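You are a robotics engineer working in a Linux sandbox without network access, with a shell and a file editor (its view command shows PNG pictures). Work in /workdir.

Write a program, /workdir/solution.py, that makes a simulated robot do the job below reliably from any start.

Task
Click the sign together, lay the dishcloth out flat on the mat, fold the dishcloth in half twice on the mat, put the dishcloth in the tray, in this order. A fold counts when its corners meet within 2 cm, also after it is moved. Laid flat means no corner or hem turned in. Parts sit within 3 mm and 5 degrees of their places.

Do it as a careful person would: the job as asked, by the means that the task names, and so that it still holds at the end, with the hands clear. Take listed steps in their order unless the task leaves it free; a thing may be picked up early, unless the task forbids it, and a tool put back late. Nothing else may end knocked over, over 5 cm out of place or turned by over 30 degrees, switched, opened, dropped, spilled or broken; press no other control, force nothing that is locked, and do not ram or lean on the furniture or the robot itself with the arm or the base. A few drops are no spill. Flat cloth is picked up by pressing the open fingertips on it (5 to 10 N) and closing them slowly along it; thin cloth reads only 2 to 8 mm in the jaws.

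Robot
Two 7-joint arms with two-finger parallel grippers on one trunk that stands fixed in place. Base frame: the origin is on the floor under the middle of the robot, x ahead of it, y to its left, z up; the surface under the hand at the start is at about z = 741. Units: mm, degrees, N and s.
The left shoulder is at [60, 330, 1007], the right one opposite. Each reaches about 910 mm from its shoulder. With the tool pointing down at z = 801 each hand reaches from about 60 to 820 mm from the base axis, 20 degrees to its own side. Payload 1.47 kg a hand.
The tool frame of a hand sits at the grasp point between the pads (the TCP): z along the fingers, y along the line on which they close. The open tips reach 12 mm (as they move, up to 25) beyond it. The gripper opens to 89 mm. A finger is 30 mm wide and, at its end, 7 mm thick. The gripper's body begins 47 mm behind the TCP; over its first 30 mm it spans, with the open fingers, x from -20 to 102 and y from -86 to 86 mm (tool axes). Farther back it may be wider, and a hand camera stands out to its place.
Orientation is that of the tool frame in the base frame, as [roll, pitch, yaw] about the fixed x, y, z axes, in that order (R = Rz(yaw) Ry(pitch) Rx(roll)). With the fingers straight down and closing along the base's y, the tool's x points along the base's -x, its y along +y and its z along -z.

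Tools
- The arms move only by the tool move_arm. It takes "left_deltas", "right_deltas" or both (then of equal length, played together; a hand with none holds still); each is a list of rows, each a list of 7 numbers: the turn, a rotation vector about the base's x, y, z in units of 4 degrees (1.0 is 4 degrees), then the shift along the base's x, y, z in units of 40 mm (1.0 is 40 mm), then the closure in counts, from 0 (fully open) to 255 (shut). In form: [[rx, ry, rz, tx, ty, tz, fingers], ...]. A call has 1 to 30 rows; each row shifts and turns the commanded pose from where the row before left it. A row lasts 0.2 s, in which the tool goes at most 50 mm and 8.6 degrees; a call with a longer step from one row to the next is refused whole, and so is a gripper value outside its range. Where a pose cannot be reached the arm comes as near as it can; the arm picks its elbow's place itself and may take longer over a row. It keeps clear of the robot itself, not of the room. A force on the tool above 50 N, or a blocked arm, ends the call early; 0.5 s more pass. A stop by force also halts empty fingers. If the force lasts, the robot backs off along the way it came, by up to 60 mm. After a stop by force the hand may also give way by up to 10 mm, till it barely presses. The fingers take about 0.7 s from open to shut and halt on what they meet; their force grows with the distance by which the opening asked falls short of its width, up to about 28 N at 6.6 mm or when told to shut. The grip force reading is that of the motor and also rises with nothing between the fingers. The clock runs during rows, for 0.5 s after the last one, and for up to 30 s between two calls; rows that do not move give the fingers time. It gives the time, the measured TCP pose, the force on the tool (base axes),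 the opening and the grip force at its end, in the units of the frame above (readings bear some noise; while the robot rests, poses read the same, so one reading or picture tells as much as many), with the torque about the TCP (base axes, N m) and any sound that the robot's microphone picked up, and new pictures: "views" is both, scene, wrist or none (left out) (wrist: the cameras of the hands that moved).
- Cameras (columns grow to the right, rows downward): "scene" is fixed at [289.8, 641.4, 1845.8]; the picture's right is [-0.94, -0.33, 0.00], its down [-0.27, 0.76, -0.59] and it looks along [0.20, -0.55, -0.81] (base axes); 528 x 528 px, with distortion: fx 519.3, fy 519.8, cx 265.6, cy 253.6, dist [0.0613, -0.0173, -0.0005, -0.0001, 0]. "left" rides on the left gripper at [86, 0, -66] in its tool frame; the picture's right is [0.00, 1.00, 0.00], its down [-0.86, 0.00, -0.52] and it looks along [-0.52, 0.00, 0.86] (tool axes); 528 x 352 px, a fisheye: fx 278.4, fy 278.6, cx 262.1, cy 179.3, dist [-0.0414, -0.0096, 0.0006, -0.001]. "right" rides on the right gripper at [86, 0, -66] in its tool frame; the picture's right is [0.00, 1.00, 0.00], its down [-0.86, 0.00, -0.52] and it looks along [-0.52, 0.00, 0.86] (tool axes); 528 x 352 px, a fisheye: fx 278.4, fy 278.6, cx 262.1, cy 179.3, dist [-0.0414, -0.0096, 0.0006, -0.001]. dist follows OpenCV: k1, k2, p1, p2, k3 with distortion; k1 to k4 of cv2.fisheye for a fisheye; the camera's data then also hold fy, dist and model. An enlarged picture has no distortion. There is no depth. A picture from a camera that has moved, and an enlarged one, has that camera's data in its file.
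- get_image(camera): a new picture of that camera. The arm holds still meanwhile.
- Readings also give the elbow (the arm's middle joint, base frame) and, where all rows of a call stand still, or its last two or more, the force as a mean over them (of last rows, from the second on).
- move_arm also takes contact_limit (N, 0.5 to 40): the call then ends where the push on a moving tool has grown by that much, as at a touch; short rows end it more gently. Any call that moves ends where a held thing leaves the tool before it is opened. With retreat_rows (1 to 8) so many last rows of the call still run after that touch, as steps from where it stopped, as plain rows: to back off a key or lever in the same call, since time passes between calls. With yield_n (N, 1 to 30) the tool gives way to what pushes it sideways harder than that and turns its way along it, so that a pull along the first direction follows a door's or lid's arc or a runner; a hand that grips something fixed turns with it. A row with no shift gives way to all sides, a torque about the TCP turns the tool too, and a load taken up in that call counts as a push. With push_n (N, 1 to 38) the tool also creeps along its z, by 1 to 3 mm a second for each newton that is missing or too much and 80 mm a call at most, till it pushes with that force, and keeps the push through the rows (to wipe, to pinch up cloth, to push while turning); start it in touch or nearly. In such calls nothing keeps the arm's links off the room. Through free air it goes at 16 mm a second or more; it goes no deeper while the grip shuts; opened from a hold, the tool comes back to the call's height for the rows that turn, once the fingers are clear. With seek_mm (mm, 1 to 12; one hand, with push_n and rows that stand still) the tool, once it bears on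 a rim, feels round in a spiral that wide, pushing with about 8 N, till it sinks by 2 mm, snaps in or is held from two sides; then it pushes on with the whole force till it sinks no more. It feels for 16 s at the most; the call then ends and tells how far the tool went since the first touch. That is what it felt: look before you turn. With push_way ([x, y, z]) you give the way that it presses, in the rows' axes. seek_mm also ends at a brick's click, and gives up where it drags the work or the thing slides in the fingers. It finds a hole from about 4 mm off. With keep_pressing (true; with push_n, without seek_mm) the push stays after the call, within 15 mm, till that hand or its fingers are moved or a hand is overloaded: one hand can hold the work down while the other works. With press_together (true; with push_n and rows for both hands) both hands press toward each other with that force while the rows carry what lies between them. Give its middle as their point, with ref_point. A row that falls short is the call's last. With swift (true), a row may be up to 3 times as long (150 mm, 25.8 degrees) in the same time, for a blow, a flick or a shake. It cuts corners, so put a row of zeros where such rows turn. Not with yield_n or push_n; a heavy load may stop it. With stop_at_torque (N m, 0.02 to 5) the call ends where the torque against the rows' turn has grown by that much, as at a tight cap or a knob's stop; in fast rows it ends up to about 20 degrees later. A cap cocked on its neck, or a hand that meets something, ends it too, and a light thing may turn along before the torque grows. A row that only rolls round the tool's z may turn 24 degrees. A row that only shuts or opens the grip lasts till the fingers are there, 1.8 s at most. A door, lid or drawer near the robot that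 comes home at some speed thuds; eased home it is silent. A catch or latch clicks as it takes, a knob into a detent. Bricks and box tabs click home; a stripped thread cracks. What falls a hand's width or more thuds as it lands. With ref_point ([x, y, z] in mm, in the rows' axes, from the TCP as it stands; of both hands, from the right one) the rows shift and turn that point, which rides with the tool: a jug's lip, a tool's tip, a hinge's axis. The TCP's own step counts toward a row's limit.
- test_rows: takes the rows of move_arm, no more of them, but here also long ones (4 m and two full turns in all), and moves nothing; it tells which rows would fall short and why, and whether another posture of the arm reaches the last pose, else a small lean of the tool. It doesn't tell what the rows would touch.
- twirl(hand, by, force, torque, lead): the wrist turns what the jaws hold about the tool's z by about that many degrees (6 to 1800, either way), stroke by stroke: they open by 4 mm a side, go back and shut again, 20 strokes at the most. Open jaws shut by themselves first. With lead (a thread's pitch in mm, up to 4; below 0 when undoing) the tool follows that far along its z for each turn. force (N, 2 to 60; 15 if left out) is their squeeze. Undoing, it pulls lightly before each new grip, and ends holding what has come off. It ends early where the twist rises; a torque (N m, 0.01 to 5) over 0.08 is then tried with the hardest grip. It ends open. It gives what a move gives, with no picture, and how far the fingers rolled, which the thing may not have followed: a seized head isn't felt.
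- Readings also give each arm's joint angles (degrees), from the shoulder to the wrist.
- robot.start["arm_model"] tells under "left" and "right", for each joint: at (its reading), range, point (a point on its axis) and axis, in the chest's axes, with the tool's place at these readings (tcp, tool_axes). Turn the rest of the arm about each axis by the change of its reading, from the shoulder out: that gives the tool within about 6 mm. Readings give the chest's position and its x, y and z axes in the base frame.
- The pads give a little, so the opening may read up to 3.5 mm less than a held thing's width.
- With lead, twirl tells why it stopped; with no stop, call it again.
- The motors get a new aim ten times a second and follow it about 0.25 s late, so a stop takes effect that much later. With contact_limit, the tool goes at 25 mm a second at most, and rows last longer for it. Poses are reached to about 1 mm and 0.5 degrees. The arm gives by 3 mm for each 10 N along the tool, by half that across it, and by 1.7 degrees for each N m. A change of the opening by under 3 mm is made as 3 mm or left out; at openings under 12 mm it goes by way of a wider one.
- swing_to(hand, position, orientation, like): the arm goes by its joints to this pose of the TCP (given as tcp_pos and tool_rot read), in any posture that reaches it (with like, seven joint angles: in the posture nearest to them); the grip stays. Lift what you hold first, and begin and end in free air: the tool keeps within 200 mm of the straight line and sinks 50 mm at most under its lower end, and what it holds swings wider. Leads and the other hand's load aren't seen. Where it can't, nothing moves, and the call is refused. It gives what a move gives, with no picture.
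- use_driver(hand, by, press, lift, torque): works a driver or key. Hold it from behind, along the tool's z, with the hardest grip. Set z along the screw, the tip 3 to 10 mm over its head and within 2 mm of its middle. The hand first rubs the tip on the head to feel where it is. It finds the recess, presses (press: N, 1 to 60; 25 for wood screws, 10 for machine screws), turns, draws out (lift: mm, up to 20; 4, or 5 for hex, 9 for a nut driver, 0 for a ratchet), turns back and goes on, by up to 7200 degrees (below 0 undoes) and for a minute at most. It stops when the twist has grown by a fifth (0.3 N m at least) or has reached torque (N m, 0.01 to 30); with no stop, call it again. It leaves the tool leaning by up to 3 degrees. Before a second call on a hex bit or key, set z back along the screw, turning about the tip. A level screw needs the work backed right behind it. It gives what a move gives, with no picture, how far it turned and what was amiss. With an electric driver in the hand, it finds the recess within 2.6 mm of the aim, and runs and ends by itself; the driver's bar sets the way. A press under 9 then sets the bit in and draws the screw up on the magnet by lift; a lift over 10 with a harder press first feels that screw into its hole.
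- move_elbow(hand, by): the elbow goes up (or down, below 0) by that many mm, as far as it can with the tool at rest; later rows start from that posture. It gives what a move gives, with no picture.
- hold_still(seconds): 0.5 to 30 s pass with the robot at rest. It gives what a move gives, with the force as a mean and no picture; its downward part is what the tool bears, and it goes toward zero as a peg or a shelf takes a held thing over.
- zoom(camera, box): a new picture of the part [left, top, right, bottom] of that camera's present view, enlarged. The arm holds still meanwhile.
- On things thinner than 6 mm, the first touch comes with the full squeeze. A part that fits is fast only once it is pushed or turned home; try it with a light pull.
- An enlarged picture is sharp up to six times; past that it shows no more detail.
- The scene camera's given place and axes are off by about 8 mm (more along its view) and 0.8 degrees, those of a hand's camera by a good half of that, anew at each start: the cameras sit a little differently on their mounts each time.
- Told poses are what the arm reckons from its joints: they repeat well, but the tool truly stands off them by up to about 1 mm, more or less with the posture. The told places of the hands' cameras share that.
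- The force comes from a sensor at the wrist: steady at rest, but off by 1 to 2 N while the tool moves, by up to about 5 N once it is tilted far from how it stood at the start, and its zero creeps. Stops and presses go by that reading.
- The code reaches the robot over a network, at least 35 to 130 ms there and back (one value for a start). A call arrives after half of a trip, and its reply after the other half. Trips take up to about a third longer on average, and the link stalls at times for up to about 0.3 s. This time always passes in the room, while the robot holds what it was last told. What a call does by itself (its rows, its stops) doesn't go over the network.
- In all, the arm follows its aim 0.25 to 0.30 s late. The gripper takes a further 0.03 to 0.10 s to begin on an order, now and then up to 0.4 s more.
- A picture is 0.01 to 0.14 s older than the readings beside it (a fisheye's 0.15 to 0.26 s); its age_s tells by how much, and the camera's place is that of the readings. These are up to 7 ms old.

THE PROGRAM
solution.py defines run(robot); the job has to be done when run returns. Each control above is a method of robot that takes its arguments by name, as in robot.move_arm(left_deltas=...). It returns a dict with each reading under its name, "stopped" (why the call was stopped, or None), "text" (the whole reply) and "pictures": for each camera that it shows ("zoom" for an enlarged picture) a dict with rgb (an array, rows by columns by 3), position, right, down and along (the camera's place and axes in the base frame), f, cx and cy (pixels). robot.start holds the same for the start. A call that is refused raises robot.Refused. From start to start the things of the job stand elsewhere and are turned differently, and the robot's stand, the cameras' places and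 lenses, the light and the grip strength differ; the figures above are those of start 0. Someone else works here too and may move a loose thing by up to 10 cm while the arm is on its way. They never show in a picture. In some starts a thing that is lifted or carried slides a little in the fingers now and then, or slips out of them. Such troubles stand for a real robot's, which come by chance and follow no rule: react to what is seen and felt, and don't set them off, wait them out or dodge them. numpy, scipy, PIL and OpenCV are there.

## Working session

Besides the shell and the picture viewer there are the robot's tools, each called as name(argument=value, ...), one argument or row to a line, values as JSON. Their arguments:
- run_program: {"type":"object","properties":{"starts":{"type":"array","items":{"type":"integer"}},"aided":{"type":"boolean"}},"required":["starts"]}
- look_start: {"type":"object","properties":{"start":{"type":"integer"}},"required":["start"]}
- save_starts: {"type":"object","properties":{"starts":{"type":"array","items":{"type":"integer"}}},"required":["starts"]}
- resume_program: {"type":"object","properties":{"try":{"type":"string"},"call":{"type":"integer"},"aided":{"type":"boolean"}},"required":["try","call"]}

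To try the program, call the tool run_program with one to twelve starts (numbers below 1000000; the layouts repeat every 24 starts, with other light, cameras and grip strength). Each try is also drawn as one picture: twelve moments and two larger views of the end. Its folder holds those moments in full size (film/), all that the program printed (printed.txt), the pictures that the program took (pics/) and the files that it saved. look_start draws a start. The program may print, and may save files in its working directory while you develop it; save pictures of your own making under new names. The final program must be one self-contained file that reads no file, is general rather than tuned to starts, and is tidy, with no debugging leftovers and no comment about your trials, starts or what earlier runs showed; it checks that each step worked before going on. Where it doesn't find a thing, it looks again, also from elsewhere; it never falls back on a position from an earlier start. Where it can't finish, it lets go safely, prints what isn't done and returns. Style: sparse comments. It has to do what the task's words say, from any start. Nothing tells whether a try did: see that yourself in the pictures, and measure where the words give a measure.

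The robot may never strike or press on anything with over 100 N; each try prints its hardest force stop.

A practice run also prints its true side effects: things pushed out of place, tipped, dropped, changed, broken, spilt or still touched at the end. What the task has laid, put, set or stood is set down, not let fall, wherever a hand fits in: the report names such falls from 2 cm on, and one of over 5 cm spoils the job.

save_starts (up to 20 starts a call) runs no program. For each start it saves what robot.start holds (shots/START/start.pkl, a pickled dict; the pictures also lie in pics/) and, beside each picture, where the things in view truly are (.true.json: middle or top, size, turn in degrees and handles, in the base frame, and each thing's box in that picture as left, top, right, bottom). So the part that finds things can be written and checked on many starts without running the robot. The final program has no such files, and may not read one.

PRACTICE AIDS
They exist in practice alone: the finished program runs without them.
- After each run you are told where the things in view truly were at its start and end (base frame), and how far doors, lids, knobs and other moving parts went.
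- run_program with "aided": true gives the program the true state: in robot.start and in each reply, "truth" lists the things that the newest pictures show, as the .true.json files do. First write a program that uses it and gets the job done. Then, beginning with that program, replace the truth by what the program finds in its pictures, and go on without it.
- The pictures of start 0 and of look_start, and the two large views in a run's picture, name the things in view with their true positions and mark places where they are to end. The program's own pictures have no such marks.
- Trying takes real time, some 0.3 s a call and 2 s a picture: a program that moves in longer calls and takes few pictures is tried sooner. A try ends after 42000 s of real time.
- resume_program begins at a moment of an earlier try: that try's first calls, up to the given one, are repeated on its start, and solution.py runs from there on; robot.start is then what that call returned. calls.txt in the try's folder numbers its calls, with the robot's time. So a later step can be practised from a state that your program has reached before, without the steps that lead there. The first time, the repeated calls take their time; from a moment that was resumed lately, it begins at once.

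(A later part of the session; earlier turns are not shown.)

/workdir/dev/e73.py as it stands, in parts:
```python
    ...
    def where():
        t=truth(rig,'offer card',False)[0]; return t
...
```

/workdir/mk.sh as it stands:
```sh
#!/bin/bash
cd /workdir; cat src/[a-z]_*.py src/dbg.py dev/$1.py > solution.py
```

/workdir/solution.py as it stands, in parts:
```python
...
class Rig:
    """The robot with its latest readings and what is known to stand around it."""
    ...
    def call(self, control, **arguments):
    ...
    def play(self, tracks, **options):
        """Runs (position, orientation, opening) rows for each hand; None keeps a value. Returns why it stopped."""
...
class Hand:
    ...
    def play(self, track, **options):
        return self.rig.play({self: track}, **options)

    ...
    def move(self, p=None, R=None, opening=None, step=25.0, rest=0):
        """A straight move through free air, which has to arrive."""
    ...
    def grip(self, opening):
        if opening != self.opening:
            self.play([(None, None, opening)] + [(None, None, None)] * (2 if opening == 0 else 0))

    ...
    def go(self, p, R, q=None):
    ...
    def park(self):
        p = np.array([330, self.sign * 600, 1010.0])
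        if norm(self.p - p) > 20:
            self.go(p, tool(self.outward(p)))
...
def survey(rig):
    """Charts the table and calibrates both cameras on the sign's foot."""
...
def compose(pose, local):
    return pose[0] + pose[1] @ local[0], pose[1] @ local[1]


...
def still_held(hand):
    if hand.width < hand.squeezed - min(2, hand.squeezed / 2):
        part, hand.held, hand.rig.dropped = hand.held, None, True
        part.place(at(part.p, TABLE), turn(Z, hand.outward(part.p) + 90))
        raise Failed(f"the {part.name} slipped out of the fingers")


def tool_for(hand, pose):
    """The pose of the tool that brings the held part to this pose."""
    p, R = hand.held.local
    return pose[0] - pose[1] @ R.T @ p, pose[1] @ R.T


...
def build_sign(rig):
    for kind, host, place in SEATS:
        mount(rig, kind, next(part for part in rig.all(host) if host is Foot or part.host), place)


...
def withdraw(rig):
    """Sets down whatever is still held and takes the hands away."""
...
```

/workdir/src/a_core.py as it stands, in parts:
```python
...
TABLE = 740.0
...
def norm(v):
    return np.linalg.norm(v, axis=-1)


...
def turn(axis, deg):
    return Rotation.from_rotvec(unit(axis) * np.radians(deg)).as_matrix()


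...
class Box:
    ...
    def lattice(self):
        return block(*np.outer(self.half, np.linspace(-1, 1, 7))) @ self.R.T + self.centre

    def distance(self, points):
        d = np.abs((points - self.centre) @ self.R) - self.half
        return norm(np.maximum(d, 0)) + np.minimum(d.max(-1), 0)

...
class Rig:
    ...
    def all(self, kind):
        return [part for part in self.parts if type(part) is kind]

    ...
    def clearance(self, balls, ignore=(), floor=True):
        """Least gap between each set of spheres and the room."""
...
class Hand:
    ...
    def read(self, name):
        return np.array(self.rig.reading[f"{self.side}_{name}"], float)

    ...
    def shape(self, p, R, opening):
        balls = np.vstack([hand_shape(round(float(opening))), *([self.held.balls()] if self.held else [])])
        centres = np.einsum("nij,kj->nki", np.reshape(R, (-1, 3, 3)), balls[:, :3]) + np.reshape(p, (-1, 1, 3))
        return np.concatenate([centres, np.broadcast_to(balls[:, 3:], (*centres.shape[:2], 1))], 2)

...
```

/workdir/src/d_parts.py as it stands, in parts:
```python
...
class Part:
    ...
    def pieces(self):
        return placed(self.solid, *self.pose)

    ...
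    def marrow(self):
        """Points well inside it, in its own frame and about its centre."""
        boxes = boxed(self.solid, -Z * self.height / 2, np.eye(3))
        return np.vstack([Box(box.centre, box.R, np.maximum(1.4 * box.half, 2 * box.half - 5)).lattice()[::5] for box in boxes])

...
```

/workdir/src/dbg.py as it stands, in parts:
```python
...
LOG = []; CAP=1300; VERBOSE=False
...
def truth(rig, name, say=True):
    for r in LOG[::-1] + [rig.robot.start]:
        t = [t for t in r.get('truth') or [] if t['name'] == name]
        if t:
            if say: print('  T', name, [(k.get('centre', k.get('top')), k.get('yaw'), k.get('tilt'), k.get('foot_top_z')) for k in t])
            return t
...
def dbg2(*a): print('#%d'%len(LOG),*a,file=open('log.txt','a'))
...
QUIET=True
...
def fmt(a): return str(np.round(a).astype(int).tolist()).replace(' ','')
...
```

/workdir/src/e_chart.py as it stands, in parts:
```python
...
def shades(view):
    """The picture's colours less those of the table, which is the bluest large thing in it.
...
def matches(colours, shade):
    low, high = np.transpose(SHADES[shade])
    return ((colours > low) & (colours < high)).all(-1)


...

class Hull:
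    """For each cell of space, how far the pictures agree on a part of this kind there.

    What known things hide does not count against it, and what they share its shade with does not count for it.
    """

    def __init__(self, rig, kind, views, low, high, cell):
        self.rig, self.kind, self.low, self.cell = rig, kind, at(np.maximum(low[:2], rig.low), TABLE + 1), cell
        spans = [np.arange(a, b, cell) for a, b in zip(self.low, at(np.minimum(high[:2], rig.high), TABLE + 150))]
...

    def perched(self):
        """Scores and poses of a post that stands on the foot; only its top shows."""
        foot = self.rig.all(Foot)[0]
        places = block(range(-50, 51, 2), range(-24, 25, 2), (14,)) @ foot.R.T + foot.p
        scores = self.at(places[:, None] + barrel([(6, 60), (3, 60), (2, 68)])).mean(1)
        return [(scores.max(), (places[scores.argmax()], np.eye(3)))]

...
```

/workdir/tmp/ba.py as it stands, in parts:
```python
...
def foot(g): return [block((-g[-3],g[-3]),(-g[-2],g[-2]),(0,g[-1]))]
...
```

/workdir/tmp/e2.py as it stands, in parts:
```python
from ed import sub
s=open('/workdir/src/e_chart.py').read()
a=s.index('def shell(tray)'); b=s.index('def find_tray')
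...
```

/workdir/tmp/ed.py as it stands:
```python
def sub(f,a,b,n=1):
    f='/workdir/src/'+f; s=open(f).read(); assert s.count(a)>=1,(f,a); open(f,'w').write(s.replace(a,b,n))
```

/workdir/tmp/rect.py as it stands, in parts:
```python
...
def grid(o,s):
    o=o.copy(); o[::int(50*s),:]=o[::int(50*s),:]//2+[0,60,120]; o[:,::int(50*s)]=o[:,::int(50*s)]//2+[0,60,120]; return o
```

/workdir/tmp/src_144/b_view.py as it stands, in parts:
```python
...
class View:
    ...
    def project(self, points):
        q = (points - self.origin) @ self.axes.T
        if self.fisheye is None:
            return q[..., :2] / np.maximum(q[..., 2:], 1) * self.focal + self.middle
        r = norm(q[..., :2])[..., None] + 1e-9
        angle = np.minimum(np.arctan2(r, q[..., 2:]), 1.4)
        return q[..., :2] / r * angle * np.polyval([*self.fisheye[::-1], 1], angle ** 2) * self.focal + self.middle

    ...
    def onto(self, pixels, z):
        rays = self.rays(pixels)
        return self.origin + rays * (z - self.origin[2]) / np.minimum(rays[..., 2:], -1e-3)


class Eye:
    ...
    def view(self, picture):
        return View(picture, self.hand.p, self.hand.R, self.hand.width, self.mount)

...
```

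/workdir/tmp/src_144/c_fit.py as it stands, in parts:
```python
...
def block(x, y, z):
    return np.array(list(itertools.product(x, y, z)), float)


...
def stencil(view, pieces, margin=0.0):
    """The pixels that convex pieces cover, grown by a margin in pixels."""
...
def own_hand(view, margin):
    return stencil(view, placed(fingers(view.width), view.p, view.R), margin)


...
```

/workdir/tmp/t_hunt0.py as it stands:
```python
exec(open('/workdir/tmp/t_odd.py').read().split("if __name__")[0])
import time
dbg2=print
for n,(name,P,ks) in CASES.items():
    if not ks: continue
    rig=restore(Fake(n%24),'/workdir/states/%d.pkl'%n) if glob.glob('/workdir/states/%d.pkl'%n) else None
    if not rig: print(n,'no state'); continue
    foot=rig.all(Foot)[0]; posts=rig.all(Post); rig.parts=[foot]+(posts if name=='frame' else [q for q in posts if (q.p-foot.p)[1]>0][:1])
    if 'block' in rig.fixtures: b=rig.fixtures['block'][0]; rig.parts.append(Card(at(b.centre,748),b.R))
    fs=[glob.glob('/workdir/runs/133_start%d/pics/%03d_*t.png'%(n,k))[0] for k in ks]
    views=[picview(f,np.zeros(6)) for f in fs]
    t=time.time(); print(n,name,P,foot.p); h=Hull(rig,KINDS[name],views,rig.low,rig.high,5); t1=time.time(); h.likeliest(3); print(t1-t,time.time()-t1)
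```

View /workdir/tmp/a.png

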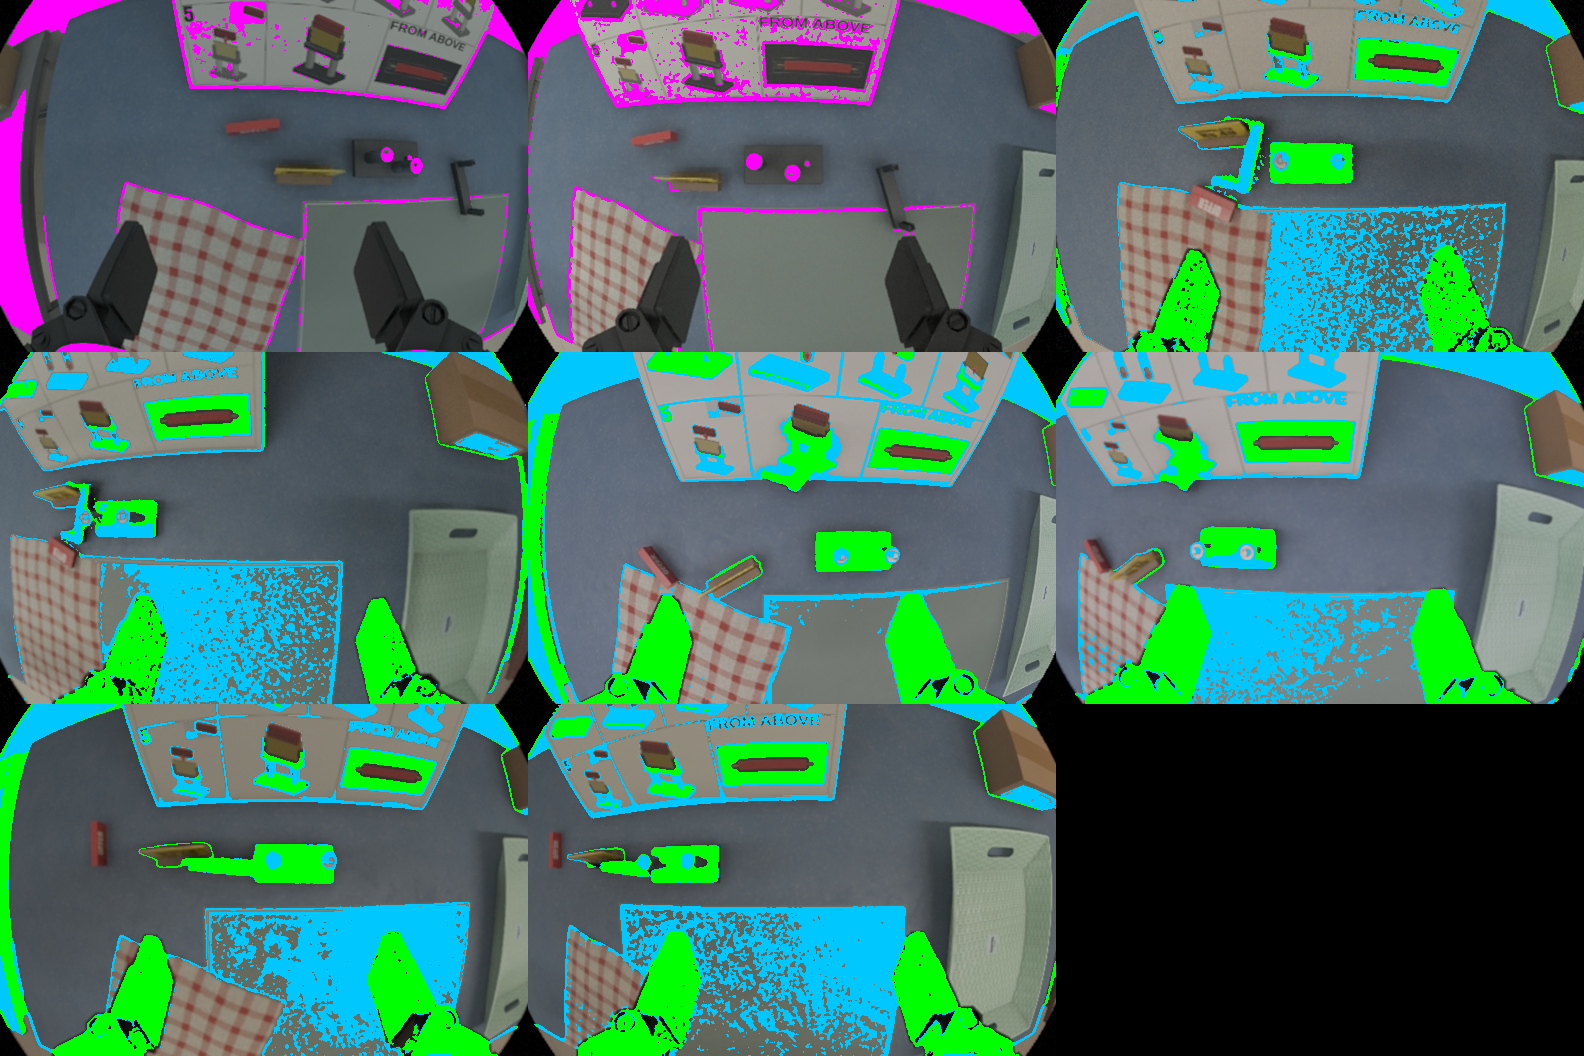

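```bash
cd /workdir/tmp && cat > e7.py <<'E'
from ed import sub
s=open('/workdir/src/e_chart.py').read()
a=s.index('class Hull:'); b=s.index('    def perched(self):')
s=s[:a]+'''def votes(rig, kind, view):
    """What each pixel says for or against a part of this kind along its ray.

    What known things hide does not count against it, and a ground that may have its shade counts less for it.
    """
    colours, mat = shades(view), Box(rig.mat[0], turn(Z, rig.mat[1]), (340, 470, 1))
    top = block(*np.transpose([rig.low, rig.high]), (TABLE,))
    ground = view.onto(np.indices(view.size).T, TABLE)
    doubtful = ((ground < top[0] - Z) | (ground > top[-1] + Z)).any(-1)
    doubtful |= stencil(view, [box.lattice() for name in ("leaflet", "carton") for box in rig.fixtures.get(name, [])], 2)
    match = matches(colours, kind.shade) | matches(colours, "grey") & (mat.distance(ground) > 3) & (kind is Frame)
    known = [piece for part in rig.parts for piece in part.pieces()] + [box.lattice() for box in rig.fixtures.get("block", [])]
    alike = [piece for part in rig.parts if part.shade == kind.shade for piece in part.pieces()]
    return np.where(match, 1 - 0.6 * doubtful, -2.0 * ~stencil(view, known, 1)) * ~stencil(view, alike, 2) * ~own_hand(view, 5)


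class Hull:
    """For each cell of space, how far the pictures agree on a part of this kind there."""

    def __init__(self, rig, kind, views, low, high, cell):
        self.foot, self.kind, self.low, self.cell = rig.all(Foot)[0], kind, at(np.maximum(low[:2], rig.low + 20), TABLE + 1), cell
        spans = [np.arange(a, b, cell) for a, b in zip(self.low, at(np.minimum(high[:2], rig.high - 20), TABLE + 150))]
        self.grid = np.stack(np.meshgrid(*spans, indexing="ij"), -1)
        total = sum(cv2.remap(np.float32(votes(rig, kind, view)), np.float32(view.project(self.grid)).reshape(len(self.grid), -1, 2),
                              None, cv2.INTER_LINEAR) for view in views)
        self.values, leaflet = np.clip(total / 3, -1, 1).reshape(self.grid.shape[:3]), rig.fixtures["leaflet"][0]
        points = self.grid[self.values > -1]
        taken = rig.clearance(np.pad(points, ((0, 0), (0, 1)))[:, None], floor=False) < -2
        taken |= ((points - leaflet.centre) @ leaflet.R[:, 0] > 0) & (np.abs((points - leaflet.centre) @ leaflet.R[:, 1]) < 220)
        self.values[self.values > -1] = np.where(taken, -1, self.values[self.values > -1])

    def at(self, points):
        cells = np.rint((points - self.low) / self.cell).astype(int)
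        inside = np.clip(cells, 0, np.subtract(self.values.shape, 1))
        return np.where((cells == inside).all(-1), self.values[tuple(np.moveaxis(inside, -1, 0))], -1)

    def tumbled(self):
        """Scores and poses of the part in any orientation, found by letting random ones climb; it has to rest on the table or the foot."""
        rng, model = np.random.default_rng(0), self.kind(0 * Z, np.eye(3))
        points, seeds = model.marrow(), self.grid[self.values > 0.35]
        if not len(seeds):
            return []

        def score(centres, turns):
            placed = np.einsum("nij,kj->nki", turns.as_matrix(), points) + centres[:, None]
            away = norm((centres - self.foot.p)[:, :2])
            afloat = np.maximum(0, placed[..., 2].min(1) - TABLE - 6 - 16 * (away < 90))
            return self.at(placed).mean(1) - afloat / 40 - away / 2000

        turns = Rotation.from_quat(rng.normal(size=(20000, 4)))
        centres = rng.choice(seeds, len(turns)) - turns.apply(rng.choice(points, len(turns)))
        scores = score(centres, turns)
        for spread in np.repeat((8, 5, 3, 2, 1), 12):
            best = scores.argsort()[-int(80 * spread):]
            centres, turns, scores = centres[best], turns[best], scores[best]
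            moved = centres + rng.normal(0, spread / 2, centres.shape)
            turned = Rotation.from_rotvec(rng.normal(0, spread / 50, centres.shape)) * turns
            now = score(moved, turned)
            better = now > scores
            centres[better], scores[better] = moved[better], now[better]
            turns = Rotation.from_quat(np.where(better[:, None], turned.as_quat(), turns.as_quat()))
        return [(value, (centre - R @ model.centre, R)) for value, centre, R in zip(scores, centres, turns.as_matrix())]

'''+s[b:]
s=s.replace('''        foot = self.rig.all(Foot)[0]
        places = block(range(-50, 51, 2), range(-24, 25, 2), (14,)) @ foot.R.T + foot.p''','''        places = block(range(-50, 51, 2), range(-24, 25, 2), (14,)) @ self.foot.R.T + self.foot.p''')
open('/workdir/src/e_chart.py','w').write(s)
E
python e7.py; python t_hunt0.py
```

```text
76 post (652, -62, 789) [664.38 -50.56 740.  ]
  hull post 0.26 [646,-60,779] [[98,18,-12],[-16,97,16],[14,-14,98]]
  hull post 0.23 [645,-48,787] [[89,44,6],[-41,75,52],[19,-49,85]]
  hull post 0.14 [644,-70,786] [[-48,-78,40],[86,-52,2],[19,35,92]]
1.311821460723877 0.5873608589172363
78 frame (678, 250, 759) [664.78 150.87 740.  ]
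  hull frame 0.6 [672,239,761] [[-93,37,4],[30,66,69],[23,65,-72]]
  hull frame 0.51 [671,236,768] [[-94,34,1],[30,82,49],[16,46,-87]]
  hull frame 0.38 [672,248,763] [[85,-53,0],[-49,-77,-40],[21,34,-92]]
1.4845411777496338 0.851250171661377
79 frame (733, 137, 790) [614.91  49.98 740.  ]
  hull frame 0.28 [721,138,788] [[-33,22,92],[94,16,30],[-8,96,-26]]
  hull frame 0.24 [722,136,788] [[38,-63,-67],[-91,-15,-38],[14,76,-64]]
  hull frame 0.23 [750,-7,782] [[-17,-62,-77],[98,-7,-16],[5,-78,62]]
1.6321463584899902 0.8173975944519043
80 frame (660, 195, 786) [667.38  98.   740.17]
  hull frame 0.69 [662,181,790] [[6,89,-44],[-99,1,-12],[-10,45,89]]
  hull frame 0.67 [663,171,794] [[-8,-74,67],[99,1,13],[-10,67,74]]
  hull frame 0.62 [664,201,783] [[1,96,29],[-100,4,-9],[-10,-29,95]]
1.4893476963043213 0.8229823112487793
92 no state
```

```bash
cd /workdir && cat > dev/e74.py <<'E'
CAP=2600; _click=click_in; DROPPED=set(); QUIET=True
NAMES={'post':'sign post','frame':'card frame','clip':'header clip','card':'offer card'}
def tt(rig,name):
    rig.call('get_image',camera='scene'); return [(fmt(t['centre']),t['yaw'],t['tilt']) for t in truth(rig,NAMES[name],False) or []]
def click_in(hand,foot,host,seat):
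    part=hand.held; rig=hand.rig
    rng=np.random.default_rng(int(abs(foot.p[0]*1000+len(DROPPED))))
    if part.name not in DROPPED and (part.name!='post' or rng.random()<.5 or any(q.host for q in rig.parts)):
        DROPPED.add(part.name)
        p,R=tool_for(hand,compose(host.pose,seat)); hand.other.park(); mode=rng.choice(3)
        off=np.array([rng.uniform(-80,40),rng.choice((-1,1))*rng.uniform(40,140),50]) if mode==0 else np.array([*rng.normal(size=2)*(3 if mode==1 else 12),50])
        if mode==0: R=turn(Z,rng.uniform(-25,25))@turn(Y,-12)@R
        with contextlib.suppress(Failed): hand.go(p+Z*60,R); hand.move(p+off)
        hand.grip(45); hand.play([(None,None,None)]*4); hand.grip(0)
        m='#%d DROP %s mode %d %s foot %s'%(len(LOG),part.name,mode,tt(rig,part.name),fmt(foot.p[:2])); print(m); dbg2(m)
        still_held(hand)
    _click(hand,foot,host,seat)
_hunt=hunt
def hunt(rig,kind,views):
    n=len(rig.parts); _hunt(rig,kind,views); print('#%d hunt'%len(LOG),kind.__name__,[fmt(q.centre) for q in rig.parts[n:]],tt(rig,kind.__name__.lower()))
_ho=hand_over
def hand_over(*a): print('#%d handover'%len(LOG)); _ho(*a)
_wo=way_out
def way_out(rig,part,spot): print('#%d drag'%len(LOG),part.name); return _wo(rig,part,spot)
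def run(robot):
    global QUIET
    rig=Rig(robot); survey(rig)
    try: build_sign(rig); print('SIGN OK',len(LOG))
    except (Failed,Hopeless) as why: print('STOPPED',why,len(LOG))
    withdraw(rig)
E
./mk.sh e74 && python -c "import ast;ast.parse(open('solution.py').read())"
```

```text
(no output)
```

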